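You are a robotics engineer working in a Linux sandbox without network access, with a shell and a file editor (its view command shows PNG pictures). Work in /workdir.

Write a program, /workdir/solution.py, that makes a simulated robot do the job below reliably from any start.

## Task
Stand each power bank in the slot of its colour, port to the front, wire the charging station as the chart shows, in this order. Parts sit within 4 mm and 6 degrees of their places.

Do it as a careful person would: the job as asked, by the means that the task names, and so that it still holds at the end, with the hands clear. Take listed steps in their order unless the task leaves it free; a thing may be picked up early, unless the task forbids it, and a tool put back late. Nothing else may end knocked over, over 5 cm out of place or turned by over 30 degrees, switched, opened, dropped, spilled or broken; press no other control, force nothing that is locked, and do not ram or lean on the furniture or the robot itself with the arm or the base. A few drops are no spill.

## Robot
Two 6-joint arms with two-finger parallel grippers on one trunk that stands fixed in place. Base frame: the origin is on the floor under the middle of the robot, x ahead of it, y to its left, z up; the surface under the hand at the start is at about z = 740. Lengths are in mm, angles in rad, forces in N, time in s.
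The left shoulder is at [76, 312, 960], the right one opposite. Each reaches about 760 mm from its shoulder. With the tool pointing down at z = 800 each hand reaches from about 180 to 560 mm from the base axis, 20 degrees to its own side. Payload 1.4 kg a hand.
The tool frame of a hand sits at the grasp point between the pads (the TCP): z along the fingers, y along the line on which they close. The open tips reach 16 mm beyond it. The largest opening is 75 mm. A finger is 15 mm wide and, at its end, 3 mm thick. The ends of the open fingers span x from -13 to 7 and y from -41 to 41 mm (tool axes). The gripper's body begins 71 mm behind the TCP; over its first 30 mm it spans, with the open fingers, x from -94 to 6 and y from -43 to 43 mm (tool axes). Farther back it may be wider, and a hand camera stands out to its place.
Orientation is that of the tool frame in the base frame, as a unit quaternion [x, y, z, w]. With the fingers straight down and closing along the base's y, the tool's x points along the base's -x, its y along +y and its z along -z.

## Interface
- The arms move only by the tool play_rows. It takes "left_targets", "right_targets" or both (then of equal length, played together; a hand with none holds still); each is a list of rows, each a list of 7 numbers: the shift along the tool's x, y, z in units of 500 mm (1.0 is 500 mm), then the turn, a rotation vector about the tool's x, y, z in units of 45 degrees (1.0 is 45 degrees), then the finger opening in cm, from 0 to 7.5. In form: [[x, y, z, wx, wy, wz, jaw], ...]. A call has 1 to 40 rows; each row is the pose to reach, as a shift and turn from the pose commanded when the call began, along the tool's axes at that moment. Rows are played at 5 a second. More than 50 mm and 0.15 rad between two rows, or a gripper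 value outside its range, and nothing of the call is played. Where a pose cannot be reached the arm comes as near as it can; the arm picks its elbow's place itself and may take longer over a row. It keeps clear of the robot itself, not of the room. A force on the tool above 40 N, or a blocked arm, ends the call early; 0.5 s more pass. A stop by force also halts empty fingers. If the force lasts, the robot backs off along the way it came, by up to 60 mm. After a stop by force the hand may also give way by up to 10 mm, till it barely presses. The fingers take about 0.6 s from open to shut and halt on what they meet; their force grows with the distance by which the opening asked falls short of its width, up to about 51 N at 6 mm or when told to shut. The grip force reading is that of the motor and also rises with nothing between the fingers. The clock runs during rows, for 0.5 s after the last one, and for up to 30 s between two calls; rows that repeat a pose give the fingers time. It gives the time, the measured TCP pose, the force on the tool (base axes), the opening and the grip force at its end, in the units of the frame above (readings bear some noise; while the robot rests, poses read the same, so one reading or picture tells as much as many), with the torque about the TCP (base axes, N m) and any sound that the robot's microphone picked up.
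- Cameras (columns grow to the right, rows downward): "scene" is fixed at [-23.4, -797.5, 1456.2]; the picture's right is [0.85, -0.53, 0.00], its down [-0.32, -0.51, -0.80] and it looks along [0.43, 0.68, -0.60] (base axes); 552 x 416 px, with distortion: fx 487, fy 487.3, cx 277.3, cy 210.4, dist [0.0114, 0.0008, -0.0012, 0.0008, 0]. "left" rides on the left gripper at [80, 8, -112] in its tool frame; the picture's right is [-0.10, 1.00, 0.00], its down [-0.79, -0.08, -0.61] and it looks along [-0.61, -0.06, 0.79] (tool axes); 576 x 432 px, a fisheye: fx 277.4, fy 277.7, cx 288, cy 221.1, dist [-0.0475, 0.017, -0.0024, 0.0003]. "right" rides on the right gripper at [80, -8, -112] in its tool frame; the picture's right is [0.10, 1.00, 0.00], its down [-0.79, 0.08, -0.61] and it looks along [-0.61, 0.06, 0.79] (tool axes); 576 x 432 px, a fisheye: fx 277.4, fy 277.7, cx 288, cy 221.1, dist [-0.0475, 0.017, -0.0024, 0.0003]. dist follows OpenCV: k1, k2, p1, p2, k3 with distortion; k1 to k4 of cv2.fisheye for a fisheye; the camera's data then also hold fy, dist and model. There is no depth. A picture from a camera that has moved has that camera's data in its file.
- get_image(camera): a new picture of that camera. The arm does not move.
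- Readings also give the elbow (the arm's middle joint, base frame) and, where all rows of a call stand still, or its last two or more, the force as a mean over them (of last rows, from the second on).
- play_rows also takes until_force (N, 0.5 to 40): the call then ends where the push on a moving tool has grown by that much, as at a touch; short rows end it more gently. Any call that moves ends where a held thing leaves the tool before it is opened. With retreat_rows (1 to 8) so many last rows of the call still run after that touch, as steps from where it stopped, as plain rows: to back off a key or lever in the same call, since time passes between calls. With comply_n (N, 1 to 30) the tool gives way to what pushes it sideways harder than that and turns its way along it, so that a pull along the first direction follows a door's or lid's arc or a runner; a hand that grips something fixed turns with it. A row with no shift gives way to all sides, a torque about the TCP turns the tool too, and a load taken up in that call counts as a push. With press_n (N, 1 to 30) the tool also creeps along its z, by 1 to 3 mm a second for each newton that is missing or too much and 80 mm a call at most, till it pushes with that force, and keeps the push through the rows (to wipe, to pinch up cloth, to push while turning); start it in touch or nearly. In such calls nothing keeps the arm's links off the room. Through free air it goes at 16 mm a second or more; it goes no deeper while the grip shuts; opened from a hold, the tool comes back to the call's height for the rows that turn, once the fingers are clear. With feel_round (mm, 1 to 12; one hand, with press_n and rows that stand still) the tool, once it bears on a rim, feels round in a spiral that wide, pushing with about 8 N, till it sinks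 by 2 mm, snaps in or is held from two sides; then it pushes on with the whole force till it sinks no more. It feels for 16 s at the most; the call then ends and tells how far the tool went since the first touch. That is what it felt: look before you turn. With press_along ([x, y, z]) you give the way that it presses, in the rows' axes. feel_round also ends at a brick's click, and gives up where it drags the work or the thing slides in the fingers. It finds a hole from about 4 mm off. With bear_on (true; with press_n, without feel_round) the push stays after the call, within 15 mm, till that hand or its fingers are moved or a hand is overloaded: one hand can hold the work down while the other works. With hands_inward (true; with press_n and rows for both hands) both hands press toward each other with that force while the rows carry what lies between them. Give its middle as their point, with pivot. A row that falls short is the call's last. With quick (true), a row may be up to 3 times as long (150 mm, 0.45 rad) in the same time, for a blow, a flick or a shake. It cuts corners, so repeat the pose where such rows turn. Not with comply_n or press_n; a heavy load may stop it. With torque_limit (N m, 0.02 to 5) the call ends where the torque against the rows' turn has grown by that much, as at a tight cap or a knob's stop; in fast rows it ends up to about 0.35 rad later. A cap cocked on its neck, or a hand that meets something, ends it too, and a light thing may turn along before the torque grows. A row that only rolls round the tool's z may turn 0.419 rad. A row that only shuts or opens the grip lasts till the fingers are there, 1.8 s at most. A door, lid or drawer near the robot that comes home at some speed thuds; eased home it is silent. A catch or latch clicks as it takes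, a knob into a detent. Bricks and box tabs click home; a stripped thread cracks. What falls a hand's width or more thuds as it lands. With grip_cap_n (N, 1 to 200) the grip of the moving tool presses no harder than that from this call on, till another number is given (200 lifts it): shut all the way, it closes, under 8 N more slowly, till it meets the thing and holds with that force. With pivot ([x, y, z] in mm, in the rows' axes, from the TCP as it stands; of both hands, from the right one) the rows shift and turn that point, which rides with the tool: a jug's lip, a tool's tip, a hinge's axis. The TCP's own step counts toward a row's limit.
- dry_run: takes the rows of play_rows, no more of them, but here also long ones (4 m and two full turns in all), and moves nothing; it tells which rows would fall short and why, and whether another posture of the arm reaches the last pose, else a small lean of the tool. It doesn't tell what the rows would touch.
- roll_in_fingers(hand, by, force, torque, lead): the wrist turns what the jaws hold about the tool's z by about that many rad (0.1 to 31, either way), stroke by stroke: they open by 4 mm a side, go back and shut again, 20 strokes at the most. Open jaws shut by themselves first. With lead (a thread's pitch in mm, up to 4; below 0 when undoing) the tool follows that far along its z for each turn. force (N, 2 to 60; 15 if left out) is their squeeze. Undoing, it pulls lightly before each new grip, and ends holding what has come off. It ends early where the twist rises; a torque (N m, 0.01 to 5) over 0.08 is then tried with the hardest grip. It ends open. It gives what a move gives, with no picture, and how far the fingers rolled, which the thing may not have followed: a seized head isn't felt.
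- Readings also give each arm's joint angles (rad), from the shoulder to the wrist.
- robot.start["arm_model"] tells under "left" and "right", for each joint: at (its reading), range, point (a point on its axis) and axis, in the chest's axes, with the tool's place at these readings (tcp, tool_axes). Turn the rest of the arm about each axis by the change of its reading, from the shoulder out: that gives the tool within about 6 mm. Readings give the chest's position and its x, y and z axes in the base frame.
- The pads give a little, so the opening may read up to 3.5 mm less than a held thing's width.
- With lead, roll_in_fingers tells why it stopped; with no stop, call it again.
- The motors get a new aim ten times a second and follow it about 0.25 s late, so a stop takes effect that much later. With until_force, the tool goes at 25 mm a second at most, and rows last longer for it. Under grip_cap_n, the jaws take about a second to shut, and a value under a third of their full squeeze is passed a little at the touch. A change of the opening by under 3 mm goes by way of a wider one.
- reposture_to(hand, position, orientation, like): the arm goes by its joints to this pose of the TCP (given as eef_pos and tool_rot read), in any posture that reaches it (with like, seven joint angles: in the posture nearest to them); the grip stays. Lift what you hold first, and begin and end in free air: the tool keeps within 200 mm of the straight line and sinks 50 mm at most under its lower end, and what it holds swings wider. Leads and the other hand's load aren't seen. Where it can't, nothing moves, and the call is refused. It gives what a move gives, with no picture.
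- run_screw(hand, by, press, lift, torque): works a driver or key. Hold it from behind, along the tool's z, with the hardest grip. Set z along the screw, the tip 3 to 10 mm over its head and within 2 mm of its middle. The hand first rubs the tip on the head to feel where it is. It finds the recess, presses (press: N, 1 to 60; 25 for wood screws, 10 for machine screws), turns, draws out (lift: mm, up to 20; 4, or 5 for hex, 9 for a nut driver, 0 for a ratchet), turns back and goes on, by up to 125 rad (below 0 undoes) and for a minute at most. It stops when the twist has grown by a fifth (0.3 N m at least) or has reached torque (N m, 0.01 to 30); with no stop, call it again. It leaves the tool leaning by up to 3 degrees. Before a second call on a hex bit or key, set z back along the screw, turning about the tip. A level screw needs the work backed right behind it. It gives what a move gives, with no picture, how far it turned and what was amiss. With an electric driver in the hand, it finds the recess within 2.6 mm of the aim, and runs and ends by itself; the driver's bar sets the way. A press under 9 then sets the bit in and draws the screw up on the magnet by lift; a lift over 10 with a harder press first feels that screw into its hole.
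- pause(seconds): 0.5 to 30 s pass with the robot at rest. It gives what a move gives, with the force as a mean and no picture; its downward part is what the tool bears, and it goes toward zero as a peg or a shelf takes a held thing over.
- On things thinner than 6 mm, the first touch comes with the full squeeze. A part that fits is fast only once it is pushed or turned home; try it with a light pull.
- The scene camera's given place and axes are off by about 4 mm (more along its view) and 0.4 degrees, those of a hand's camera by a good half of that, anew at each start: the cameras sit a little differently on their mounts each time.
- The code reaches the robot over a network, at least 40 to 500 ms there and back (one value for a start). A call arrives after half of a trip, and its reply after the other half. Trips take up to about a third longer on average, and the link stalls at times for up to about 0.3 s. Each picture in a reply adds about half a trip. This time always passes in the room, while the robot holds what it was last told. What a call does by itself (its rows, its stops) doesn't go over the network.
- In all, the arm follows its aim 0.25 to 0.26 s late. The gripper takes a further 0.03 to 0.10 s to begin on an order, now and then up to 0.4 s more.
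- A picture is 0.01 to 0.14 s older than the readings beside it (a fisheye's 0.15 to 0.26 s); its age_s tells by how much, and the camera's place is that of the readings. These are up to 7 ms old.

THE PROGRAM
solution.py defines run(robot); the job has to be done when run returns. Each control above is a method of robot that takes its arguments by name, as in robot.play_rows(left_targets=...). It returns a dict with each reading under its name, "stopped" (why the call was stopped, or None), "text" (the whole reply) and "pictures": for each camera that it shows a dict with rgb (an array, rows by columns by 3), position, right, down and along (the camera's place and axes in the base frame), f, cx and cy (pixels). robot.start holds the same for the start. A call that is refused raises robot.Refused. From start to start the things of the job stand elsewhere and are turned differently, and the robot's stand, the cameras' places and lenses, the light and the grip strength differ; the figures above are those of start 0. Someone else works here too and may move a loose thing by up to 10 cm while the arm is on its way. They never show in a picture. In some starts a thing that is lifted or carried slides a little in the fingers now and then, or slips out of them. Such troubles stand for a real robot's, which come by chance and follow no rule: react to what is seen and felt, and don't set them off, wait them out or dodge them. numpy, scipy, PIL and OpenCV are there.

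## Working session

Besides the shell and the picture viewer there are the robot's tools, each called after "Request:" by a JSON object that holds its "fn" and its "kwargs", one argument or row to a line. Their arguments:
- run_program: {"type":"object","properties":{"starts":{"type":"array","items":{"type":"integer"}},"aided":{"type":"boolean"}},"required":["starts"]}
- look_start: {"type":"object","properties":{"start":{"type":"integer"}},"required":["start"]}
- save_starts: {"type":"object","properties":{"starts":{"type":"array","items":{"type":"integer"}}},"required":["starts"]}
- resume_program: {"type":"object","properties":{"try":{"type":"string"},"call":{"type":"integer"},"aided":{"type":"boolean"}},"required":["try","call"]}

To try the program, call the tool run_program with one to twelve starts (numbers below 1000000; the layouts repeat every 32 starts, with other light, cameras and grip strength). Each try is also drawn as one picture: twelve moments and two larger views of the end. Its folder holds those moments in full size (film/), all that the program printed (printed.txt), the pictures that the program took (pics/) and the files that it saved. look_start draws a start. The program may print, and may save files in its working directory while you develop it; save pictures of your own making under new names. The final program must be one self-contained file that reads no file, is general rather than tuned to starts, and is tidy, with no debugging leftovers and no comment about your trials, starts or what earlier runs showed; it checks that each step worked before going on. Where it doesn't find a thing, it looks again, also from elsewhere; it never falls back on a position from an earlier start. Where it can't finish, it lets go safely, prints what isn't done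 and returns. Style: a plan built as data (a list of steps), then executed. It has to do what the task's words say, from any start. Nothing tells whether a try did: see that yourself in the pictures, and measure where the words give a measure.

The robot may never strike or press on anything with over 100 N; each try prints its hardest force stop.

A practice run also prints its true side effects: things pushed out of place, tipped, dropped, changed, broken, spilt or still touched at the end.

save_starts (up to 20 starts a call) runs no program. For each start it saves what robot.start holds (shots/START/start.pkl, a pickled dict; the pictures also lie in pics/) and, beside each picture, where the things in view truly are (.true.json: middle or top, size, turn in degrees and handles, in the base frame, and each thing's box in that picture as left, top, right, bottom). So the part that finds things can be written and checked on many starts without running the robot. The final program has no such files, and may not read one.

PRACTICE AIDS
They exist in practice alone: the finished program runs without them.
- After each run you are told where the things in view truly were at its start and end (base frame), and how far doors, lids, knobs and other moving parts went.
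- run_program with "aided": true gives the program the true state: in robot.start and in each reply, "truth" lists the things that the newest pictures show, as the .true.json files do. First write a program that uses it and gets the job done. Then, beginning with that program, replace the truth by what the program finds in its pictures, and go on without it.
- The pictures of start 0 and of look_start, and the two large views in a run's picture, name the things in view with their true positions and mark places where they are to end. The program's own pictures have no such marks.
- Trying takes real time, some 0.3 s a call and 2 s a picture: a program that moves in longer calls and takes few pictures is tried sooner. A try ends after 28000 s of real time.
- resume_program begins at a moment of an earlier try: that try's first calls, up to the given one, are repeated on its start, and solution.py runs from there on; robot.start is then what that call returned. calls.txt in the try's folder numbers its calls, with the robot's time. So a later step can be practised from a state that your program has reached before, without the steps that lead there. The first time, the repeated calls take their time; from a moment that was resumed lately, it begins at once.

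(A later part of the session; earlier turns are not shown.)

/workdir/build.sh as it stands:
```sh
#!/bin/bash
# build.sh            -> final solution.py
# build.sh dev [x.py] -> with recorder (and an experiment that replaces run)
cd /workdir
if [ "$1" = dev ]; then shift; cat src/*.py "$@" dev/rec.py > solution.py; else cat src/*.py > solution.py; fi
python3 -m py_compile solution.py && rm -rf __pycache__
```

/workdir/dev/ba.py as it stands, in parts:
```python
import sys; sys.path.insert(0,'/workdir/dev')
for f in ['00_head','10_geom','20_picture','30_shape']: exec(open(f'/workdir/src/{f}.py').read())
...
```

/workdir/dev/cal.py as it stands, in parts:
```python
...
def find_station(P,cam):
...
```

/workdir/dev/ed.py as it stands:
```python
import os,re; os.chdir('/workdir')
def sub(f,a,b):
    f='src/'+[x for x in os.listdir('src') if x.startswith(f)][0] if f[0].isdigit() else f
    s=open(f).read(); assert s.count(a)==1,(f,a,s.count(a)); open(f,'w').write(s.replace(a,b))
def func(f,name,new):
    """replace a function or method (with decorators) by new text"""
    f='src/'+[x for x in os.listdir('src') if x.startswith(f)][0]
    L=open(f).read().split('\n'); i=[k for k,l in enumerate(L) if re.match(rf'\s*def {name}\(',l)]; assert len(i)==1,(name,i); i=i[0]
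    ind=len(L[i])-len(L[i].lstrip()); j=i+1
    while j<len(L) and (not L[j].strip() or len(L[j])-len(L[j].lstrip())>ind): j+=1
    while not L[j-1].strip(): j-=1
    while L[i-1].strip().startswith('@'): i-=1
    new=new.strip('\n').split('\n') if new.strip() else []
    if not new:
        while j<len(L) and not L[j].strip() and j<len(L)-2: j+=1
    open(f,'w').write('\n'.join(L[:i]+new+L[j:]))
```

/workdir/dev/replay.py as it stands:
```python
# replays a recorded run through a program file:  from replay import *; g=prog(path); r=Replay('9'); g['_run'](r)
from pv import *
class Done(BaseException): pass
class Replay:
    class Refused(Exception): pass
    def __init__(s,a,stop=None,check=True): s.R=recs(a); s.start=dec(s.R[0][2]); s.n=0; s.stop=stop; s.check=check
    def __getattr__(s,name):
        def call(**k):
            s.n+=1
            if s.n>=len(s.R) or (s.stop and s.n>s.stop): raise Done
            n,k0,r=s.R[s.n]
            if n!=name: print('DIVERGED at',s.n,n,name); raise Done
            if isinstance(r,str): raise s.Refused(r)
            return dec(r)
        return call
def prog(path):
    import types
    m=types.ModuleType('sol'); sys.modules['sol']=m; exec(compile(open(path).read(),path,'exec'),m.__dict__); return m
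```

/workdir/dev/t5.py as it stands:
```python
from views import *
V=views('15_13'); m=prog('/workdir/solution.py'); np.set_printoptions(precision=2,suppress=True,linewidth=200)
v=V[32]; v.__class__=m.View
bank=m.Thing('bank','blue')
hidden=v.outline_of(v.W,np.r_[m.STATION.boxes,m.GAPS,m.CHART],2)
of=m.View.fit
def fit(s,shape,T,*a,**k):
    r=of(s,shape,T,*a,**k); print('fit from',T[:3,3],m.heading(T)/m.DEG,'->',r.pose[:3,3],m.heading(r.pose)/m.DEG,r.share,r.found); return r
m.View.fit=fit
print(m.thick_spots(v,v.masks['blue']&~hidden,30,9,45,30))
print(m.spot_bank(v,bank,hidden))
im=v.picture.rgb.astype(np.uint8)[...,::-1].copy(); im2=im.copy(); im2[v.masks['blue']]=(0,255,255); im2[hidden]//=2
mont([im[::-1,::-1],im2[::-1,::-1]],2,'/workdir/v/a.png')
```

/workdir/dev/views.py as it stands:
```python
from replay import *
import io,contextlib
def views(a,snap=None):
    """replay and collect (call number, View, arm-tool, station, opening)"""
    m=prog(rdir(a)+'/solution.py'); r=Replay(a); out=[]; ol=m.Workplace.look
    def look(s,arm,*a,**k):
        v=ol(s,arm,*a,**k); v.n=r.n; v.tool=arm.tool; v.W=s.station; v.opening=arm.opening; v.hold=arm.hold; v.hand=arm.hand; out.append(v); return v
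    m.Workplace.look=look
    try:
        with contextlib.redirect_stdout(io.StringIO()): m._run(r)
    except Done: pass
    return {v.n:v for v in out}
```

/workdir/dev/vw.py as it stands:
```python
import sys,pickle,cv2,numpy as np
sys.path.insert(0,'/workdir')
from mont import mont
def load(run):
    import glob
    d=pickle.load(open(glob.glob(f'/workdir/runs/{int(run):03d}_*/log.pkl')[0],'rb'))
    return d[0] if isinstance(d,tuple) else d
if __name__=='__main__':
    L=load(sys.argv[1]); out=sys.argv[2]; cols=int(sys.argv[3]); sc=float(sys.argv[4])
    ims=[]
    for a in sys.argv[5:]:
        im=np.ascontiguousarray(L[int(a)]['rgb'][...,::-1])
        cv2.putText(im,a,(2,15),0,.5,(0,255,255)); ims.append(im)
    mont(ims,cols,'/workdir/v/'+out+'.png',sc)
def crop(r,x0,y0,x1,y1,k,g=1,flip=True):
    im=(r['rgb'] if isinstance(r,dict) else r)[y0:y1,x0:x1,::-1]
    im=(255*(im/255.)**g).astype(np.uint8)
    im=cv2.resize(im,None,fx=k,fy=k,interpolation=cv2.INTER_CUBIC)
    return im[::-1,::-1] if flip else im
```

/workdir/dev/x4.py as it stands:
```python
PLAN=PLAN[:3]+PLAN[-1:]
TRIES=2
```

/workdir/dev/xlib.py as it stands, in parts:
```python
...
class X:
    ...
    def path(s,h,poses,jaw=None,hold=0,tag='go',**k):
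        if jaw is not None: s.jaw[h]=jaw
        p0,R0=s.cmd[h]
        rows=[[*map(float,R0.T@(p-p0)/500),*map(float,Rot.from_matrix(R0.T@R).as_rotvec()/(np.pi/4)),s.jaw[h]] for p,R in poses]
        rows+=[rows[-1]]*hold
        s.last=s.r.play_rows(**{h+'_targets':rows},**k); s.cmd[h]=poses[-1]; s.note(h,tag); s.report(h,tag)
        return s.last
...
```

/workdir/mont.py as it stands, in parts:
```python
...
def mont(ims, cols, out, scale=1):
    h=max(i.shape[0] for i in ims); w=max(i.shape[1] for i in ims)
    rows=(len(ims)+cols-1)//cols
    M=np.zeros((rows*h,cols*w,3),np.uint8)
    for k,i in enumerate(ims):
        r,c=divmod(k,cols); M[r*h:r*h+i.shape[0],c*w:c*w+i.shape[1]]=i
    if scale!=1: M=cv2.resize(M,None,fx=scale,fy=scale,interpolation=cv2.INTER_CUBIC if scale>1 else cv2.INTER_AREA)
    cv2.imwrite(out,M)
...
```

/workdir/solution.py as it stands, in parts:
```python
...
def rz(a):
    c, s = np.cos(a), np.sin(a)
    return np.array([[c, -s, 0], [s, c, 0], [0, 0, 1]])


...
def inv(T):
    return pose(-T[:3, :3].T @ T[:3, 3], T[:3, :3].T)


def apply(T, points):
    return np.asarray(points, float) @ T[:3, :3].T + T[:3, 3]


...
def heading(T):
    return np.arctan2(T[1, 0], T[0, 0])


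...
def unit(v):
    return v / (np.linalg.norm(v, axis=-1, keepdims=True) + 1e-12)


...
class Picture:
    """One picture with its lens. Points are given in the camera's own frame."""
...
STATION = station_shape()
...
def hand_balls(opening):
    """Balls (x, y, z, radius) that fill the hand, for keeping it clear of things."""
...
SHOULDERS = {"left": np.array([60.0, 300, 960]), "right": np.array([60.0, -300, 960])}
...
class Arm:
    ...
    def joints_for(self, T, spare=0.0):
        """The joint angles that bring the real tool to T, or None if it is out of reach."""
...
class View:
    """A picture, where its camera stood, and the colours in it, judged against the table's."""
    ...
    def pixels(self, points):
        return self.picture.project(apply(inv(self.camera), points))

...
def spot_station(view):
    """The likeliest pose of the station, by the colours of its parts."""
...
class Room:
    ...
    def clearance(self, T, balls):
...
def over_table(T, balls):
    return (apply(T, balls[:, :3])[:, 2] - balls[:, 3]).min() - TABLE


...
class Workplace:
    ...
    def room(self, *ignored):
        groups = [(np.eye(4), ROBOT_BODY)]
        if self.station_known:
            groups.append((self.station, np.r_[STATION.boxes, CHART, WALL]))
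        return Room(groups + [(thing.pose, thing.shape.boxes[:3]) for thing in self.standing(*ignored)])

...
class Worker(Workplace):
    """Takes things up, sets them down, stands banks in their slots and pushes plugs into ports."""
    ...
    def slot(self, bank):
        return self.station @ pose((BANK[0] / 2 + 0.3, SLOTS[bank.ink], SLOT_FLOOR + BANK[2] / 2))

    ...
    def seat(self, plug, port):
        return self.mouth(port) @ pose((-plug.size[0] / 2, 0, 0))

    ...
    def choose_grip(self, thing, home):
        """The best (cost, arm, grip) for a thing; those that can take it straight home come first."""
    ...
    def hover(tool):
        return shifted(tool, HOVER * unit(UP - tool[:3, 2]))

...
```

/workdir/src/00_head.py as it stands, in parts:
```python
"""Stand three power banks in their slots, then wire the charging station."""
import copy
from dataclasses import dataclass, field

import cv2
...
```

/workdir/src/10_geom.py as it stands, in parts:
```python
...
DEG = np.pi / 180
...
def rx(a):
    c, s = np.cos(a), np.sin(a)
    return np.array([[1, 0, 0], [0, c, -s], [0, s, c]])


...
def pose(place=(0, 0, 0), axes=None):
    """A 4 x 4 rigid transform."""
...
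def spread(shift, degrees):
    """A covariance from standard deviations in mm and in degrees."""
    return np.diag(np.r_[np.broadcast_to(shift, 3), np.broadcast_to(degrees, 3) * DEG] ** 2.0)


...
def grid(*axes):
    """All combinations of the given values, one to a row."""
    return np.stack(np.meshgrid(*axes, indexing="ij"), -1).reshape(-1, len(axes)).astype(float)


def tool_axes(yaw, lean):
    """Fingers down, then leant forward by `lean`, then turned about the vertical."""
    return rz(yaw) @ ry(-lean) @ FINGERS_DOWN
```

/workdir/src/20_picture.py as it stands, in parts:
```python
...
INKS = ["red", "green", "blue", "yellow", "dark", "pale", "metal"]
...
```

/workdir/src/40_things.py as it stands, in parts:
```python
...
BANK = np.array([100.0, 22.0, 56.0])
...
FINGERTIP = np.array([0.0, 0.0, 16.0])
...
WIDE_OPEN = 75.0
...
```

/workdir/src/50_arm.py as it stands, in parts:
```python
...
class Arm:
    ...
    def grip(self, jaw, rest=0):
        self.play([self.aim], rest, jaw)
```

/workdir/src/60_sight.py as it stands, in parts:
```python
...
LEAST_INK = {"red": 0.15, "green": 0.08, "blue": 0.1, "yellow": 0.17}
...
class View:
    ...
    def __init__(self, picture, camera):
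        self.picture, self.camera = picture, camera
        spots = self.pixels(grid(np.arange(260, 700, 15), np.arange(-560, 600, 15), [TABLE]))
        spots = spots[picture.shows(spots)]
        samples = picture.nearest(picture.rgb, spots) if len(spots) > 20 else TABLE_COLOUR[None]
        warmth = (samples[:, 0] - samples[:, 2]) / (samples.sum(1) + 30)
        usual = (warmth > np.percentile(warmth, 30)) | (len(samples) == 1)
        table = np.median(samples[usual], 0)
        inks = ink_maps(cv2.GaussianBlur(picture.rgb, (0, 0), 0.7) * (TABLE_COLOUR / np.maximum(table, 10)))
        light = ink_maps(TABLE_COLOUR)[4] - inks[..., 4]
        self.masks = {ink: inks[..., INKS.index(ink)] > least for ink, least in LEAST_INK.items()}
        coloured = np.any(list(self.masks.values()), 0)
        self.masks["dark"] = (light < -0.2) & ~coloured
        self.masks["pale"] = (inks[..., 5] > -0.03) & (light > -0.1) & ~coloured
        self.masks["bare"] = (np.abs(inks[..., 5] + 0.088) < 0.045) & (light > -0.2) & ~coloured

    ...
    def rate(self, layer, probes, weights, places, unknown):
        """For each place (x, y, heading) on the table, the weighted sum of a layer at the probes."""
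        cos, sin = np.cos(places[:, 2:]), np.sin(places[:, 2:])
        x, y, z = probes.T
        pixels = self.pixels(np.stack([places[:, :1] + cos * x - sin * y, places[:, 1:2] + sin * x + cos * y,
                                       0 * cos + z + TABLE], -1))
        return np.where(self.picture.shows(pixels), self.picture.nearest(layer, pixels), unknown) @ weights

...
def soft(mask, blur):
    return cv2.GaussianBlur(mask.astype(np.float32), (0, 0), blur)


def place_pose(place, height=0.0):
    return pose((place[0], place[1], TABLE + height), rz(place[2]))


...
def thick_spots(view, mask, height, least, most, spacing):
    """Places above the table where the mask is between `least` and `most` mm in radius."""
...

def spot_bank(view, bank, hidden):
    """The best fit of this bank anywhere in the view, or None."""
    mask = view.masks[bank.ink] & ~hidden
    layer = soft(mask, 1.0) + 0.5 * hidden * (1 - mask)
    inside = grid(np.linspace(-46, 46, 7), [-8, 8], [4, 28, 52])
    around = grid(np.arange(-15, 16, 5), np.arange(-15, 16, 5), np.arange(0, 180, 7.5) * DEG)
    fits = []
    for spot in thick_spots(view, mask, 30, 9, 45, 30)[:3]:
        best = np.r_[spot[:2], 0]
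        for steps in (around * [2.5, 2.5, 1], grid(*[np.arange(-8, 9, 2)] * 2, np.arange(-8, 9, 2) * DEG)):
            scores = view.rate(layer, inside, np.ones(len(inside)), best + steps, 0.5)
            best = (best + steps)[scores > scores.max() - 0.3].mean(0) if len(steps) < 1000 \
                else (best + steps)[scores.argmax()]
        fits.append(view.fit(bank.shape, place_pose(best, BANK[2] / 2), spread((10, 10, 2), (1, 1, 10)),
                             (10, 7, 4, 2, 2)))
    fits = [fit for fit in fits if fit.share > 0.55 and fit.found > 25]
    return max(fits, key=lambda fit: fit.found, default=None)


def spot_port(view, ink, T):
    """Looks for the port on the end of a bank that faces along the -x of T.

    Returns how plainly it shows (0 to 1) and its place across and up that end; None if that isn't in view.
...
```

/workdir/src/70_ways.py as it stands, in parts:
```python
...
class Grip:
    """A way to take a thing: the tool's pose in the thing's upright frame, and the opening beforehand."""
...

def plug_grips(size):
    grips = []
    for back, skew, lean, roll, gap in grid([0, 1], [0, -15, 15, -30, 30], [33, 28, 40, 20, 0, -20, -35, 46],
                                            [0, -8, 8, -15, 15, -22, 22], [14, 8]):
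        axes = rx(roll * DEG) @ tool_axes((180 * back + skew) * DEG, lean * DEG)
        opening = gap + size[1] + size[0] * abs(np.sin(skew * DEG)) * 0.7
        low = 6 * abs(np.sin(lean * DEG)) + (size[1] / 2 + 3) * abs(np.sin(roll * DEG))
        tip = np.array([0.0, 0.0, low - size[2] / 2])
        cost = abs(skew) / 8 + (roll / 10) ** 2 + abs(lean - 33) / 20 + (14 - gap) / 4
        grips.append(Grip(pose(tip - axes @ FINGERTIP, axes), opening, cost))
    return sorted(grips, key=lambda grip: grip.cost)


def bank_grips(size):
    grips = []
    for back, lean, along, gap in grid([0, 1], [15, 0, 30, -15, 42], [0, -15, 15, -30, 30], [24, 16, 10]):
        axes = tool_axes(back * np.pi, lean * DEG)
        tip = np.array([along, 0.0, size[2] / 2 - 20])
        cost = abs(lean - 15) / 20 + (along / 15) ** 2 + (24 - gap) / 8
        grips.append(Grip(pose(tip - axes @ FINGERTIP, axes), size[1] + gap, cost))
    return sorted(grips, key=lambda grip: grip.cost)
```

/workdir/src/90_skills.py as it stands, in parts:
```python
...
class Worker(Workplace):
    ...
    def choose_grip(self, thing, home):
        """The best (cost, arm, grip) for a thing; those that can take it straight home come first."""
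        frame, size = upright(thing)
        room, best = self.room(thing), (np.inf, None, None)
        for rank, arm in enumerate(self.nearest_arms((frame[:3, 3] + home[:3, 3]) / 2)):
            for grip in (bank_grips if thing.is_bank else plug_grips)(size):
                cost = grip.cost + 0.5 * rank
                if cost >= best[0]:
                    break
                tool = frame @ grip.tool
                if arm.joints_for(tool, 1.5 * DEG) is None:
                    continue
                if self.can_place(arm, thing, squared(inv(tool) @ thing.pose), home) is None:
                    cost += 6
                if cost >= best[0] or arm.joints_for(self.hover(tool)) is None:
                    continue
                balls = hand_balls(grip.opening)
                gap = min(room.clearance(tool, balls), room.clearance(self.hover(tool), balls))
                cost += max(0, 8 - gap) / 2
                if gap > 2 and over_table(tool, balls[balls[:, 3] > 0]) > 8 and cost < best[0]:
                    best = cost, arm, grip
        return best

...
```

```bash
cd /workdir; cat > /tmp/e1.py <<'E'
import sys; sys.path.insert(0,'/workdir/dev')
from ed import *
sub('60','''        coloured = np.any(list(self.masks.values()), 0)
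''','''        self.tints = {ink: inks[..., INKS.index(ink)] > 0.2 * least for ink, least in LEAST_INK.items()}
        coloured = np.any(list(self.masks.values()), 0)
''')
func('60','spot_bank','''
def spot_bank(view, bank, hidden):
    """The best fit of this bank anywhere on the table in the view, or None."""
    mask = view.masks[bank.ink] & ~hidden
    tint = view.tints[bank.ink] & ndimage.binary_dilation(mask, iterations=25) & ~hidden
    layer = 0.4 * soft(mask, 1.0) + 0.6 * soft(tint, 1.0) + 0.5 * hidden
    coarse = grid(np.arange(-36, 37, 9), np.arange(-36, 37, 9), np.arange(0, 180, 7.5) * DEG)
    fine = grid(np.arange(-8, 9, 2), np.arange(-8, 9, 2), np.arange(-8, 9, 2) * DEG)
    fits = []
    for roll in (0, np.pi / 2):
        size = np.abs(rx(roll) @ BANK)
        inside = grid(np.linspace(-0.46, 0.46, 7), [-0.4, 0.4], [0.07, 0.5, 0.95]) * size
        for spot in thick_spots(view, mask, size[2] / 2, 7, 45, 30)[:3]:
            places = np.r_[spot[:2], 0] + coarse
            places = places[view.rate(layer, inside, np.ones(len(inside)), places, 0.5).argmax()] + fine
            scores = view.rate(layer, inside, np.ones(len(inside)), places, 0.5)
            T = place_pose(places[scores > scores.max() - 0.3].mean(0), size[2] / 2) @ pose(axes=rx(roll))
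            doubt = spread(np.abs(rx(roll) @ [10, 10, 2]), np.abs(rx(roll) @ [1, 1, 10]))
            fits.append(view.fit(bank.shape, T, doubt, (10, 7, 4, 2, 2)))
    fits = [fit for fit in fits if fit.share > 0.55 and fit.found > 25]
    return max(fits, key=lambda fit: fit.found * fit.share, default=None)
''')
func('70','bank_grips','''
def bank_grips(size):
    grips = []
    for back, lean, along, gap, skew, roll in grid([0, 1], [15, 0, 30, -15, 42], [0, -15, 15, -30, 30],
                                                   [24, 16, 10], [0, -15, 15, -30, 30], [0, -10, 10, -20, 20]):
        axes = rx(roll * DEG) @ tool_axes((180 * back + skew) * DEG, lean * DEG)
        tip = np.array([along, 0.0, size[2] / 2 - min(20, size[2] - 4)])
        opening = size[1] + gap + 0.5 * abs(skew) + 0.3 * abs(roll)
        cost = abs(lean - 15) / 20 + (along / 15) ** 2 + (24 - gap) / 8 + abs(skew) / 3 + abs(roll) / 2
        if opening <= WIDE_OPEN:
            grips.append(Grip(pose(tip - axes @ FINGERTIP, axes), opening, cost))
    return sorted(grips, key=lambda grip: grip.cost)
''')
sub('70','def plug_grips(size):','@functools.cache\ndef plug_grips(*size):')
sub('70','def bank_grips(size):','@functools.cache\ndef bank_grips(*size):')
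sub('90','(bank_grips if thing.is_bank else plug_grips)(size)','(bank_grips if thing.is_bank else plug_grips)(*size)')
sub('00','import copy\n','import copy\nimport functools\n')
E
python3 /tmp/e1.py; python3 --version; ./build.sh dev dev/x4.py; cd dev; python3 t5.py; cat ../shots/0/pics/*scene*.true.json | head -c 1500
```

```text
Python 3.13.15
[array([363.26,  99.82, 770.  ]), array([391.91, 122.63, 770.  ])]
{"time_s": 0.0, "things": [{"name": "power bank", "centre": [499.0, 347.0, 768.0], "size": [22.0, 100.0, 56.0], "yaw": -74.0, "tilt": 0, "foot_top_z": [740.0, 796.0], "box": [202, 133, 214, 157]}, {"name": "power bank", "centre": [460.0, 429.0, 768.0], "size": [22.0, 100.0, 56.0], "yaw": 89.0, "tilt": 0, "foot_top_z": [740.0, 796.0], "box": [177, 119, 210, 147]}, {"name": "power bank", "centre": [503.0, 289.0, 768.0], "size": [22.0, 100.0, 56.0], "yaw": -94.0, "tilt": 0, "foot_top_z": [740.0, 796.0], "box": [210, 142, 240, 163]}, {"name": "red lead", "centre": [358.0, 272.0, 742.0], "corners": [[342.0, 193.0, 744.0], [400.0, 325.0, 742.0], [373.0, 333.0, 742.0], [306.0, 211.0, 744.0]], "top_z": 744.0, "box": [174, 161, 193, 189]}, {"name": "large plug", "centre": [298.0, 192.0, 744.0], "size": [16.0, 9.0, 44.0], "yaw": 155.0, "tilt": 90, "foot_top_z": [740.0, 749.0], "box": [171, 189, 178, 201]}, {"name": "small plug", "centre": [334.0, 176.0, 744.0], "size": [13.0, 9.0, 42.0], "yaw": 155.0, "tilt": 90, "foot_top_z": [740.0, 749.0], "box": [187, 188, 193, 198]}, {"name": "green lead", "centre": [248.0, -351.0, 742.0], "corners": [[241.0, -414.0, 742.0], [296.0, -286.0, 744.0], [259.0, -271.0, 744.0], [212.0, -404.0, 741.0]], "top_z": 744.0, "box": [253, 320, 291, 392]}, {"name": "large plug", "centre": [303.0, -268.0, 744.0], "size": [16.0, 9.0, 44.0], "yaw": -22.0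, "tilt": 90, "foot_top_z": [740.0, 749.0], "box": [268, 302, 278, 321]}, {"name": "small plug", "centre": [266.0Traceback (most recent call last):
  File "/workdir/dev/t5.py", line 11, in <module>
    print(m.spot_bank(v,bank,hidden))
          ~~~~~~~~~~~^^^^^^^^^^^^^^^
  File "/workdir/solution.py", line 904, in spot_bank
    tint = view.tints[bank.ink] & ndimage.binary_dilation(mask, iterations=25) & ~hidden
           ^^^^^^^^^^
AttributeError: 'View' object has no attribute 'tints'
```

```bash
cd /workdir/dev; cat >> views.py <<'E'
def renew(m,v):
    n=m.View(v.picture,v.camera); n.picture.__class__=m.Picture
    for k in('n','tool','W','opening','hold','hand'): setattr(n,k,getattr(v,k))
    return n
E
sed -i 's/v=V\[32\]; v.__class__=m.View/v=renew(m,V[32])/' t5.py; python3 t5.py
cat > reach.py <<'E'
# offline: is there a grip for every bank and plug of every layout?
from replay import *
import json,glob,time
m=prog('/workdir/solution.py'); DEG=m.DEG
class R: pass
for s in range(32):
    r=R(); r.start=pickle.load(open(f'/workdir/shots/{s}/start.pkl','rb')); w=m.Worker(r)
    P=m.Picture(r.start['pictures']['scene']); v=m.View(P,P.camera); W=m.spot_station(v); w.bearings.state[[0,1,3]]=*W[:2,3],m.heading(W); w.station_known=True
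    th={}
    for f in glob.glob(f'/workdir/shots/{s}/pics/*.true.json'):
        for t in json.load(open(f))['things']: th[(t['name'],tuple(t['centre']))]=t
    B=[t for t in th.values() if 'bank' in t['name']]; out=f'{s:2d} n{len(B)}'
    for b,t in zip(w.banks.values(),B): b.pose=m.pose(t['centre'],m.rz((t['yaw']+90)*DEG))
    t0=time.time()
    for b,t in zip(w.banks.values(),B):
        c,a,g=w.choose_grip(b,w.slot(b)); out+=f' {c:4.1f}'+(f'{t["centre"][:2]}' if c>12 else '')
    out=out.ljust(45)+'|'
    for b in w.banks.values(): b.pose=w.slot(b)
    for n,h in(('blue','hub 3'),('black','hub IN'),('yellow','hub DOCK'),('green','hub 2'),('red','hub 1')):
        t=[t for t in th.values() if t['name']==n+' lead']
        if not t: out+=' ?'; continue
        c=np.array(t[0]['corners']); c=c[np.argsort(-c[:,2])]
        ends=c[:2,:2]; bot=c[2:,:2].mean(0); d=m.unit(ends[1]-ends[0])[::-1]*[1,-1]; d*=np.sign(d@(ends.mean(0)-bot))
        p=w.leads['dark' if n=='black' else n][0]; cs=[]
        for e in ends:
            p.pose=m.pose(np.r_[e+d*20,744.5],m.rz(np.arctan2(d[1],d[0]))); cs.append(w.choose_grip(p,w.seat(p,h))[0])
        out+=f' {n[:3]} {min(cs):4.1f}/{max(cs):4.1f}'
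    print(out,f'{time.time()-t0:.1f}s')
E
python3 reach.py
```

```text
[array([363.26,  99.82, 770.  ]), array([391.91, 122.63, 770.  ])]
fit from [393.54 121.83 768.  ] 38.300000000000004 -> [396.28 119.9  768.33] 38.557182779249 0.39076375985598943 31.261100788479155
fit from [380.74 119.53 768.  ] 38.166666666666664 -> [380.1  120.17 766.77] 38.35888885981906 0.9863871615873308 78.91097292698646
fit from [381.74 137.2  751.  ] 42.54395604395607 -> [386.02 132.9  751.08] 38.470647435863455 0.3582128324354691 28.657026594837525
fit from [385.89 141.79 751.  ] 37.82835820895516 -> [386.06 132.9  751.04] 38.44296126873085 0.3582194463870928 28.657555710967422
Fit(pose=array([[  0.78,  -0.62,  -0.  , 380.1 ],
       [  0.62,   0.78,   0.01, 120.17],
       [ -0.  ,  -0.01,   1.  , 766.77],
       [  0.  ,   0.  ,   0.  ,   1.  ]]), information=array([[   19.97,    11.54,     3.68,    -5.28,  -109.18,  -241.75],
       [   11.54,    78.35,   -16.04,  -244.62,   -64.65,  -149.98],
       [    3.68,   -16.04,     7.01,   181.03,   -32.57,    69.93],
       [   -5.28,  -244.62,   181.03, 35701.01, -1542.18,  1971.05],
       [ -109.18,   -64.65,   -32.57, -1542.18,  7477.18, 11028.09],
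       [ -241.75,  -149.98,    69.93,  1971.05, 11028.09, 73511.93]]), found=np.float64(78.91097292698646), share=np.float64(0.9863871615873308))
 0 n3  0.0  6.0  0.0                         | blu  0.0/ 0.6 bla  4.6/ 6.2 yel  0.0/ 0.0 gre  0.0/ 0.0 red  0.0/ 0.0 0.3s
 1 n3  0.0  6.0  0.0                         | blu  0.6/ 2.2 bla  0.0/ 0.6 yel  2.1/ 2.3 gre  0.0/ 0.2 red  0.0/ 0.0 0.2s
 2 n3  0.0  6.8  0.0                         | blu  1.9/ 2.2 bla  inf/ inf yel  0.5/ 7.2 gre  0.3/ 1.0 red  0.0/ 0.0 1.0s
 3 n3  0.0  0.0  0.8                         | blu  6.0/ 8.6 bla  2.5/ 4.1 yel  0.9/ 1.9 gre  0.0/ 0.0 red  0.0/ 0.0 0.3s
 4 n3  0.0  0.8  0.8                         | blu  9.3/14.4 bla  inf/ inf yel  0.0/ 0.6 gre  3.8/ 4.0 red  2.1/ 2.8 0.9s
 5 n3  0.0  6.0  1.1                         | blu  3.8/ 4.4 bla  6.7/ 7.3 yel  0.0/ 0.0 gre  0.0/ 0.0 red  inf/ inf 3.6s
 6 n3  1.4  0.0  0.0                         | blu  8.4/13.7 bla  0.0/ 0.6 yel  0.0/ 0.3 gre  0.0/ 0.0 red  0.0/ 0.0 0.5s
 7 n3  0.0  0.0  0.4                         | blu  6.0/ inf bla  6.3/ 6.6 yel  4.6/ 6.6 gre  0.0/ 0.0 red  0.8/ inf 2.2s
 8 n3  0.0  0.0  0.0                         | blu  1.3/ 4.5 bla  0.0/ 0.6 yel  1.9/ 1.9 gre  2.8/ 3.8 red  0.0/ 0.0 0.1s
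 9 n3  0.0  0.0  0.0                         | blu  0.0/ 0.6 bla  0.6/ 2.2 yel  1.9/ 1.9 gre  0.0/ 0.0 red  0.0/ 0.0 0.1s
10 n3  0.0  0.0  0.1                         | blu  6.0/ inf bla  0.6/ 2.2 yel  0.0/ 0.0 gre  2.1/ 4.3 red  0.0/ 0.0 0.2s
11 n3  6.0  6.8  0.0                         | blu  0.0/ 0.6 bla  0.6/ 2.2 yel  0.0/ 0.0 gre  0.0/ 0.0 red  2.1/ 2.8 0.1s
12 n3  0.0  0.0  0.4                         | blu  0.3/ 1.3 bla  8.8/ inf yel  4.4/ 7.5 gre  0.0/ 0.6 red  0.0/ 0.0 0.7s
13 n3  0.0 11.0  6.0                         | blu  6.0/ inf bla 14.2/ inf yel  0.0/ 0.0 gre  0.0/ 0.0 red  0.0/ 0.0 0.3s
14 n3  0.0  6.0  0.0                         | blu  0.0/ 1.0 bla  6.0/ 6.7 yel  1.9/ 9.2 gre  1.9/ 1.9 red  0.0/ 0.2 0.8s
15 n3  0.0  1.0  0.0                         | blu  4.1/ 6.0 bla  2.2/ 4.1 yel  0.2/ 0.9 gre  0.0/ 0.0 red  0.0/ 0.0 0.1s
16 n3  0.0  6.8  0.0                         | blu  6.0/ 8.6 bla  inf/ inf yel  3.2/ inf gre  0.7/ 0.7 red  3.8/ 4.0 2.0s
17 n3  0.0  0.0  0.0                         | blu  0.6/ 2.2 bla  0.6/ 2.2 yel  1.9/ 1.9 gre  0.0/ 0.0 red  0.0/ 0.2 0.1s
18 n3  0.0  0.0  0.0                         | blu  6.0/ 6.2 bla  9.8/ inf yel  2.1/ inf gre  0.0/ 0.9 red  0.0/ 2.9 1.8s
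19 n3  0.0  5.0  0.0                         | blu  1.0/ 4.1 bla  6.0/ inf yel  9.2/ inf gre  6.0/ 6.0 red  0.0/ 0.0 2.5s
20 n3  0.0  0.0  0.0                         | blu  0.0/ 0.0 bla  7.0/ inf yel  0.0/ 0.0 gre  0.0/ 0.0 red  0.0/ 0.0 0.2s
21 n3  0.0  6.0  0.0                         | blu  5.1/ 8.6 bla  2.2/ 4.1 yel  1.9/ 1.9 gre  2.2/ 2.2 red  0.0/ 0.0 0.2s
22 n3  0.0  6.0  0.0                         | blu  2.9/ 6.0 bla  0.0/ 0.6 yel  0.0/ 0.0 gre  6.0/ inf red  0.0/ 0.0 1.7s
23 n3  0.0  6.0  1.0                         | blu  4.1/ 6.0 bla  inf/ inf yel  2.1/ 2.8 gre  0.0/ 0.0 red  0.0/ 0.0 0.3s
24 n3  0.0  0.0  0.0                         | blu  2.2/ 6.0 bla  0.0/ 0.0 yel  0.0/ 0.0 gre  0.0/ 0.0 red  0.0/ 0.0 0.1s
25 n3  1.8  5.0  0.0                         | blu  0.6/ 1.3 bla  7.3/13.9 yel  0.2/ 2.2 gre  inf/ inf red  0.0/ 0.0 3.4s
26 n3  0.0  0.0  0.0                         | blu  2.5/ 4.1 bla  0.6/ 2.2 yel  0.0/ 0.5 gre  6.0/ 6.0 red  0.0/ 0.0 0.3s
27 n3  0.0  0.0  0.0                         | blu  6.0/ 7.3 bla  4.6/ 6.7 yel  0.0/ 0.0 gre  0.0/ inf red  2.1/ 2.8 1.5s
28 n3  6.0  0.0  0.0                         | blu 11.1/ inf bla  2.2/ 4.1 yel  0.0/ 0.0 gre  0.0/ 0.2 red  0.0/ 0.0 0.2s
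29 n3  0.0  0.0  0.0                         | blu  4.1/ 8.6 bla  6.0/ inf yel  0.0/ 0.0 gre  0.0/ 0.3 red  0.0/ 0.0 0.2s
30 n3  0.0  5.0  0.0                         | blu  8.6/ inf bla  0.0/ 0.0 yel  1.9/ 1.9 gre  0.0/ 0.0 red  0.0/ 0.0 0.2s
31 n3  0.0  6.0  6.0                         | blu  0.6/ 2.9 bla  0.3/ 1.0 yel  2.1/ 6.2 gre  0.0/ 0.2 red  0.0/ 0.0 0.4s
```

```bash
cd /workdir/dev; cat > reach2.py <<'E'
from replay import *
import json,glob,time,collections
m=prog('/workdir/solution.py'); DEG=m.DEG; np.set_printoptions(precision=0,suppress=True,linewidth=200)
class R: pass
def setup(s):
    r=R(); r.start=pickle.load(open(f'/workdir/shots/{s}/start.pkl','rb')); w=m.Worker(r)
    P=m.Picture(r.start['pictures']['scene']); v=m.View(P,P.camera); W=m.spot_station(v); w.bearings.state[[0,1,3]]=*W[:2,3],m.heading(W); w.station_known=True
    th={}
    for f in glob.glob(f'/workdir/shots/{s}/pics/*.true.json'):
        for t in json.load(open(f))['things']: th[(t['name'],tuple(t['centre']))]=t
    for b in w.banks.values(): b.pose=w.slot(b)
    return w,th
def plugs(th,n):
    t=[t for t in th.values() if t['name']==n+' lead']
    c=np.array(t[0]['corners']); c=c[np.argsort(-c[:,2])]
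    ends=c[:2,:2]; bot=c[2:,:2].mean(0); d=m.unit(ends[1]-ends[0])[::-1]*[1,-1]; d*=np.sign(d@(ends.mean(0)-bot))
    P=[t for t in th.values() if 'plug' in t['name']]; out=[]
    for e in ends:
        t=min(P,key=lambda t:np.linalg.norm(t['centre'][:2]-e))
        if np.linalg.norm(t['centre'][:2]-e)<25: out.append(m.pose(t['centre'],m.rz((t['yaw']+90)*DEG))@m.pose((0,0,.5)))
        else: out.append(m.pose(np.r_[e+d*20,744.5],m.rz(np.arctan2(d[1],d[0]))))
    return out,bot
if __name__=='__main__':
  for s,n in((2,'black'),(4,'black'),(5,'red'),(16,'black'),(23,'black'),(25,'green'),(13,'black'),(7,'red'),(22,'green'),(27,'green'),(16,'yellow'),(19,'yellow'),(28,'blue')):
    w,th=setup(s); p=w.leads['dark' if n=='black' else n][0]; Ps,bot=plugs(th,n)
    for T in Ps:
        p.pose=T; room=w.room(p); c=collections.Counter(); bg=-99
        for arm in w.arms.values():
            for g in m.plug_grips(*p.size):
                tool=T@g.tool
                if arm.joints_for(tool,1.5*DEG) is None: continue
                if arm.joints_for(w.hover(tool)) is None: c['hover']+=1; continue
                b=m.hand_balls(g.opening); gap=min(room.clearance(tool,b),room.clearance(w.hover(tool),b)); bg=max(bg,gap)
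                c['room' if gap<=2 else 'table' if m.over_table(tool,b[b[:,3]>0])<=8 else 'ok']+=1
        sh=m.SHOULDERS['left' if T[1,3]>0 else 'right']
        print(s,n,T[:2,3],'h',round(m.heading(T)/DEG),'r',round(np.linalg.norm(T[:2,3]-sh[:2])),'az',round(np.arctan2(*(T[:2,3]-sh[:2])[::-1])/DEG),'U',bot,'st',m.apply(m.inv(w.station),T[:3,3])[:2],dict(c),round(bg))
E
python3 reach2.py
```

```text
2 black [ 673. -125.] h 91 r 637 az 16 U [ 700. -284.] st [ 231. -235.] {'room': 62} -27
2 black [ 713. -124.] h 91 r 676 az 15 U [ 700. -284.] st [ 271. -233.] {'room': 16} -28
4 black [ 721. -365.] h 64 r 664 az -6 U [ 634. -500.] st [ 223. -295.] {'table': 2, 'room': 22, 'ok': 2} 5
4 black [ 685. -347.] h 63 r 627 az -4 U [ 634. -500.] st [ 187. -279.] {'room': 90} -1
5 red [395. 253.] h -83 r 338 az -8 U [397. 416.] st [ 50. 230.] {'room': 836, 'hover': 22} -9
5 red [435. 259.] h -83 r 377 az -6 U [397. 416.] st [ 90. 227.] {'room': 764, 'hover': 36} -6
16 black [ 767. -192.] h 86 r 716 az 9 U [ 736. -350.] st [ 276. -297.] {} -99
16 black [ 727. -189.] h 86 r 677 az 9 U [ 736. -350.] st [ 236. -295.] {'table': 10, 'room': 4} 12
23 black [ 759. -361.] h 81 r 702 az -5 U [ 720. -516.] st [ 259. -277.] {} -99
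23 black [ 720. -355.] h 81 r 662 az -5 U [ 720. -516.] st [ 220. -271.] {'room': 16} -4
25 green [ 473. -312.] h 75 r 413 az -2 U [ 415. -462.] st [  76. -272.] {'room': 668, 'hover': 60} -11
25 green [ 434. -303.] h 75 r 374 az 0 U [ 415. -462.] st [  36. -272.] {'room': 728, 'hover': 36} -15
13 black [ 723. -272.] h 103 r 663 az 2 U [ 780. -422.] st [ 211. -329.] {'room': 16, 'ok': 2} 5
13 black [ 762. -263.] h 103 r 703 az 3 U [ 780. -422.] st [ 250. -321.] {'room': 2} -18
7 red [481. 121.] h -105 r 457 az -23 U [493. 282.] st [-11. 205.] {'room': 816, 'hover': 70} -2
7 red [442. 130.] h -105 r 418 az -24 U [493. 282.] st [-50. 215.] {'room': 270, 'ok': 600, 'hover': 52, 'table': 76} 28
22 green [ 353. -348.] h 103 r 297 az -9 U [ 410. -498.] st [ -30. -254.] {'room': 523, 'ok': 188, 'hover': 16, 'table': 25} 17
22 green [ 392. -338.] h 103 r 334 az -7 U [ 410. -498.] st [   7. -239.] {'room': 748, 'hover': 22} -1
27 green [ 466. -331.] h -3 r 407 az -4 U [ 412. -266.] st [  13. -395.] {'ok': 374, 'table': 24, 'room': 22, 'hover': 10} 87
27 green [ 450. -173.] h 101 r 410 az 18 U [ 412. -266.] st [  -6. -237.] {'room': 863, 'table': 3, 'hover': 58} 3
16 yellow [ 461. -124.] h 94 r 438 az 24 U [ 495. -280.] st [ -33. -239.] {'room': 490, 'ok': 291, 'table': 65, 'hover': 56} 18
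16 yellow [ 501. -120.] h 94 r 476 az 22 U [ 495. -280.] st [   7. -234.] {'room': 700, 'hover': 44} -5
19 yellow [ 494. -320.] h 77 r 434 az -3 U [ 434. -469.] st [  22. -285.] {'room': 648, 'hover': 38} -5
19 yellow [ 455. -309.] h 75 r 395 az -1 U [ 434. -469.] st [ -17. -276.] {'room': 676, 'hover': 44, 'ok': 17, 'table': 7} 4
28 blue [736. 217.] h -117 r 681 az -7 U [791. 370.] st [276. 203.] {'room': 14} -11
28 blue [700. 234.] h -117 r 643 az -6 U [791. 370.] st [240. 220.] {'room': 50, 'ok': 6} 14
```

```bash
cd /workdir/dev; cat > /tmp/st.py <<'E'
import sys; sys.path.insert(0,'/workdir/dev')
from ba import *
import pickle,cal
out={}
for s in range(32):
    st=pickle.load(open(f'/workdir/shots/{s}/start.pkl','rb'))
    P=Picture(st['pictures']['scene']); W,sc=cal.find_station(P,P.camera); out[s]=W; print(s,W[:3,3].round(),round(np.degrees(np.arctan2(W[1,0],W[0,0])),1),end=' | ')
pickle.dump(out,open('/workdir/v/stations.pkl','wb'))
E
python3 /tmp/st.py; sed -i "s/P=m.Picture(r.start\['pictures'\]\['scene'\]); v=m.View(P,P.camera); W=m.spot_station(v);/W=pickle.load(open('\/workdir\/v\/stations.pkl','rb'))[s];/" reach.py reach2.py; python3 reach.py | grep -n inf; python3 reach2.py
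```

```text
0 [452. -36. 740.] 1.0 | 1 [450.  48. 740.] 0.5 | 2 [450. 120. 740.] -2.5 | 3 [458.  -4. 740.] 1.0 | 4 [512. -58. 740.] -2.0 | 5 [414.  82. 740.] 6.0 | 6 [500. -24. 740.] 0.0 | 7 [494. -80. 740.] 1.5 | 8 [450. -98. 740.] 1.5 | 9 [456.   2. 740.] 1.5 | 10 [456.  60. 740.] 1.0 | 11 [450.  46. 740.] 0.5 | 12 [458. -44. 740.] -1.5 | 13 [506.  52. 740.] -0.5 | 14 [446.   4. 740.] 0.5 | 15 [460. -36. 740.] -0.5 | 16 [506. 116. 740.] -1.0 | 17 [464.  74. 740.] 2.0 | 18 [502.   6. 740.] 1.5 | 19 [480. -34. 740.] -2.0 | 20 [466. 106. 740.] -0.5 | 21 [462. 128. 740.] 0.0 | 22 [ 414. -100.  740.] -7.0 | 23 [502. -84. 740.] 0.0 | 24 [496. -24. 740.] -0.5 | 25 [500. -36. 740.] -3.5 | 26 [466. -36. 740.] -2.0 | 27 [460.  64. 740.] -1.0 | 28 [462.  16. 740.] 0.0 | 29 [506. -22. 740.] 0.5 | 30 [504.  10. 740.] -1.0 | 31 [458.  10. 740.] -1.0 | 3: 2 n3  0.0  6.8  0.0                         | blu  1.9/ 2.2 bla  inf/ inf yel  0.6/ 8.5 gre  0.3/ 1.0 red  0.0/ 0.0 1.2s
5: 4 n3  0.0  0.8  0.8                         | blu 11.3/16.2 bla  inf/ inf yel  0.0/ 0.6 gre  3.8/ 4.0 red  2.1/ 2.8 1.1s
6: 5 n3  2.2  6.0  0.0                         | blu  5.4/10.0 bla  6.0/ 6.0 yel  0.0/ 0.0 gre  0.0/ 0.0 red  inf/ inf 4.0s
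8: 7 n3  0.0  0.0  1.2                         | blu  6.0/ inf bla  6.0/ 6.3 yel  4.6/ 6.6 gre  0.0/ 0.0 red  1.8/ inf 2.2s
11:10 n3  0.0  0.0  0.4                         | blu  6.0/ inf bla  0.6/ 2.2 yel  0.0/ 0.0 gre  2.1/ 2.8 red  0.0/ 0.0 0.2s
13:12 n3  0.0  0.0  0.4                         | blu  0.3/ 1.3 bla  8.8/ inf yel  6.0/14.4 gre  0.0/ 1.2 red  0.0/ 0.0 1.9s
14:13 n3  0.0 11.0  6.0                         | blu  6.0/ inf bla  inf/ inf yel  0.0/ 0.0 gre  0.0/ 0.0 red  0.0/ 0.0 0.4s
17:16 n3  0.0  6.8  0.0                         | blu  6.0/ 8.6 bla  9.1/ inf yel  2.0/ inf gre  0.7/ 0.7 red  3.8/ 4.0 1.9s
19:18 n3  0.0  0.0  0.0                         | blu  4.7/ 6.0 bla 10.8/ inf yel  2.1/ 8.1 gre  0.0/ 0.2 red  0.0/ 4.0 0.9s
20:19 n3  0.0  5.0  0.0                         | blu  1.0/ 4.1 bla  6.0/ inf yel  inf/ inf gre  6.0/ 6.0 red  0.0/ 0.0 3.1s
21:20 n3  0.0  0.0  0.0                         | blu  0.0/ 0.0 bla  7.0/ inf yel  0.0/ 0.0 gre  0.0/ 0.0 red  0.0/ 0.0 0.2s
23:22 n3  0.0  6.0  0.0                         | blu  2.9/ 6.0 bla  0.0/ 0.6 yel  0.0/ 0.0 gre  6.0/ inf red  0.0/ 0.0 1.8s
24:23 n3  0.0  6.0  1.0                         | blu  4.1/ 6.0 bla  inf/ inf yel  2.1/ 2.8 gre  0.0/ 0.0 red  0.0/ 0.0 0.3s
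26:25 n3  1.8  5.0  0.0                         | blu  1.3/ 5.1 bla  8.1/10.3 yel  0.2/ 0.9 gre  0.0/ inf red  0.0/ 0.0 2.1s
28:27 n3  0.0  0.0  0.0                         | blu  6.0/ 7.3 bla  4.6/ 6.7 yel  0.0/ 0.0 gre  0.0/ inf red  2.1/ 2.8 1.6s
29:28 n3  6.0  0.0  0.0                         | blu 11.1/ inf bla  2.2/ 4.1 yel  0.0/ 0.0 gre  0.0/ 0.2 red  0.0/ 0.0 0.2s
30:29 n3  0.0  0.0  0.0                         | blu  4.1/ 8.6 bla  6.0/ inf yel  0.0/ 0.0 gre  0.0/ 1.2 red  0.0/ 0.0 0.2s
31:30 n3  0.0  5.0  0.0                         | blu  8.6/ inf bla  0.0/ 0.0 yel  1.9/ 1.9 gre  0.0/ 0.0 red  0.0/ 0.0 0.2s
2 black [ 673. -125.] h 91 r 637 az 16 U [ 700. -284.] st [ 233. -235.] {'room': 62} -27
2 black [ 713. -124.] h 91 r 676 az 15 U [ 700. -284.] st [ 273. -232.] {'room': 16} -28
4 black [ 721. -365.] h 64 r 664 az -6 U [ 634. -500.] st [ 220. -300.] {'table': 2, 'room': 24} 10
4 black [ 685. -347.] h 63 r 627 az -4 U [ 634. -500.] st [ 183. -283.] {'room': 90} -2
5 red [395. 253.] h -83 r 338 az -8 U [397. 416.] st [ -1. 172.] {'room': 836, 'hover': 22} -4
5 red [435. 259.] h -83 r 377 az -6 U [397. 416.] st [ 39. 174.] {'room': 764, 'hover': 36} -6
16 black [ 767. -192.] h 86 r 716 az 9 U [ 736. -350.] st [ 267. -303.] {} -99
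16 black [ 727. -189.] h 86 r 677 az 9 U [ 736. -350.] st [ 227. -301.] {'table': 10, 'ok': 4} 18
23 black [ 759. -361.] h 81 r 702 az -5 U [ 720. -516.] st [ 257. -277.] {} -99
23 black [ 720. -355.] h 81 r 662 az -5 U [ 720. -516.] st [ 218. -271.] {'room': 16} -4
25 green [ 473. -312.] h 75 r 413 az -2 U [ 415. -462.] st [ -10. -277.] {'room': 668, 'hover': 60} -4
25 green [ 434. -303.] h 75 r 374 az 0 U [ 415. -462.] st [ -50. -271.] {'table': 60, 'ok': 387, 'room': 281, 'hover': 36} 36
13 black [ 723. -272.] h 103 r 663 az 2 U [ 780. -422.] st [ 219. -322.] {'room': 18} -4
13 black [ 762. -263.] h 103 r 703 az 3 U [ 780. -422.] st [ 258. -312.] {'room': 2} -24
7 red [481. 121.] h -105 r 457 az -23 U [493. 282.] st [ -8. 201.] {'room': 816, 'hover': 70} -1
7 red [442. 130.] h -105 r 418 az -24 U [493. 282.] st [-46. 211.] {'room': 301, 'ok': 569, 'hover': 52, 'table': 76} 24
22 green [ 353. -348.] h 103 r 297 az -9 U [ 410. -498.] st [ -30. -254.] {'room': 523, 'ok': 188, 'hover': 16, 'table': 25} 17
22 green [ 392. -338.] h 103 r 334 az -7 U [ 410. -498.] st [   7. -239.] {'room': 748, 'hover': 22} -1
27 green [ 466. -331.] h -3 r 407 az -4 U [ 412. -266.] st [  13. -395.] {'ok': 374, 'table': 24, 'room': 22, 'hover': 10} 87
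27 green [ 450. -173.] h 101 r 410 az 18 U [ 412. -266.] st [  -6. -237.] {'room': 863, 'table': 3, 'hover': 58} 3
16 yellow [ 461. -124.] h 94 r 438 az 24 U [ 495. -280.] st [ -41. -241.] {'ok': 394, 'room': 386, 'table': 66, 'hover': 56} 26
16 yellow [ 501. -120.] h 94 r 476 az 22 U [ 495. -280.] st [  -1. -236.] {'room': 700, 'hover': 44} 0
19 yellow [ 494. -320.] h 77 r 434 az -3 U [ 434. -469.] st [  24. -285.] {'room': 648, 'hover': 38} -6
19 yellow [ 455. -309.] h 75 r 395 az -1 U [ 434. -469.] st [ -15. -276.] {'room': 700, 'hover': 44} 2
28 blue [736. 217.] h -117 r 681 az -7 U [791. 370.] st [274. 201.] {'room': 14} -13
28 blue [700. 234.] h -117 r 643 az -6 U [791. 370.] st [238. 218.] {'room': 50, 'ok': 6} 12
```

```bash
cd /workdir/dev; cat > sc.py <<'E'
import sys,pickle,cv2,numpy as np; sys.path.insert(0,'/workdir'); from mont import mont
from replay import prog
m=prog('/workdir/solution.py'); S=pickle.load(open('/workdir/v/stations.pkl','rb')); ims=[]
for s in map(int,sys.argv[1:]):
    st=pickle.load(open(f'/workdir/shots/{s}/start.pkl','rb')); P=m.Picture(st['pictures']['scene']); v=m.View(P,P.camera)
    im=cv2.resize(P.rgb[...,::-1].astype(np.uint8),None,fx=1.5,fy=1.5,interpolation=cv2.INTER_CUBIC)
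    for b in np.r_[m.STATION.boxes[[0,1,3,5]]]:
        for z in (1,): cv2.polylines(im,[(v.pixels(m.apply(S[s],[[b[i][0],b[j][1],b[z][2]] for i,j in((0,0),(0,1),(1,1),(1,0))]))*1.5).astype(np.int32)],True,(255,0,255))
    im=im[90:,200:].copy(); cv2.putText(im,str(s),(2,15),0,.5,(0,255,255)); ims.append(im)
mont(ims,3,'/workdir/v/a.png')
E
python3 sc.py 2 19 27 23 13 4; python3 - <<'E'
import json,glob
for s in (2,19):
  for f in glob.glob(f'/workdir/shots/{s}/pics/*scene*.true.json'):
    for t in json.load(open(f))['things']:
        if 'bank' not in t['name']: print(s,t['name'],t['centre'],t.get('yaw'),t.get('corners',''))
E
```

```text
2 red lead [252.0, 470.0, 742.0] None [[268.0, 391.0, 744.0], [304.0, 409.0, 744.0], [237.0, 536.0, 742.0], [214.0, 520.0, 742.0]]
2 large plug [277.0, 373.0, 744.0] -154.0 
2 small plug [312.0, 392.0, 744.0] -154.0 
2 green lead [257.0, -310.0, 742.0] None [[232.0, -369.0, 742.0], [321.0, -262.0, 744.0], [290.0, -237.0, 744.0], [207.0, -351.0, 741.0]]
2 large plug [334.0, -247.0, 744.0] -39.0 
2 small plug [302.0, -222.0, 744.0] -39.0 
2 blue lead [626.0, 399.0, 742.0] None [[636.0, 319.0, 744.0], [673.0, 333.0, 744.0], [617.0, 465.0, 742.0], [590.0, 453.0, 742.0]]
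2 large plug [643.0, 300.0, 744.0] -159.0 
2 small plug [680.0, 316.0, 744.0] -159.0 
2 yellow lead [431.0, -195.0, 742.0] None [[438.0, -260.0, 742.0], [468.0, -248.0, 742.0], [425.0, -115.0, 744.0], [387.0, -128.0, 744.0]]
2 large plug [419.0, -96.0, 744.0] 19.0 
2 small plug [381.0, -110.0, 744.0] 19.0 
2 black lead [696.0, -222.0, 742.0] None [[684.0, -285.0, 742.0], [715.0, -282.0, 742.0], [713.0, -144.0, 745.0], [673.0, -145.0, 745.0]]
19 red lead [357.0, 352.0, 742.0] None [[367.0, 272.0, 744.0], [404.0, 287.0, 744.0], [348.0, 419.0, 742.0], [323.0, 405.0, 742.0]]
19 large plug [375.0, 254.0, 744.0] -158.0 
19 small plug [411.0, 270.0, 744.0] -158.0 
19 green lead [441.0, -474.0, 743.0] None [[472.0, -530.0, 742.0], [495.0, -508.0, 743.0], [406.0, -402.0, 746.0], [373.0, -431.0, 744.0]]
19 large plug [392.0, -388.0, 745.0] 43.0 
19 small plug [361.0, -416.0, 744.0] 38.0 
19 blue lead [654.0, 339.0, 742.0] None [[657.0, 259.0, 744.0], [695.0, 271.0, 744.0], [650.0, 407.0, 742.0], [621.0, 397.0, 742.0]]
19 large plug [662.0, 240.0, 744.0] -163.0 
19 small plug [700.0, 253.0, 744.0] -163.0 
19 yellow lead [450.0, -408.0, 742.0] None [[450.0, -473.0, 742.0], [489.0, -340.0, 744.0], [450.0, -327.0, 744.0], [419.0, -465.0, 742.0]]
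19 large plug [494.0, -320.0, 744.0] -13.0 
19 small plug [455.0, -309.0, 744.0] -15.0 
19 black lead [698.0, -496.0, 742.0] None [[703.0, -559.0, 742.0], [732.0, -423.0, 745.0], [692.0, -416.0, 745.0], [672.0, -555.0, 742.0]]
```

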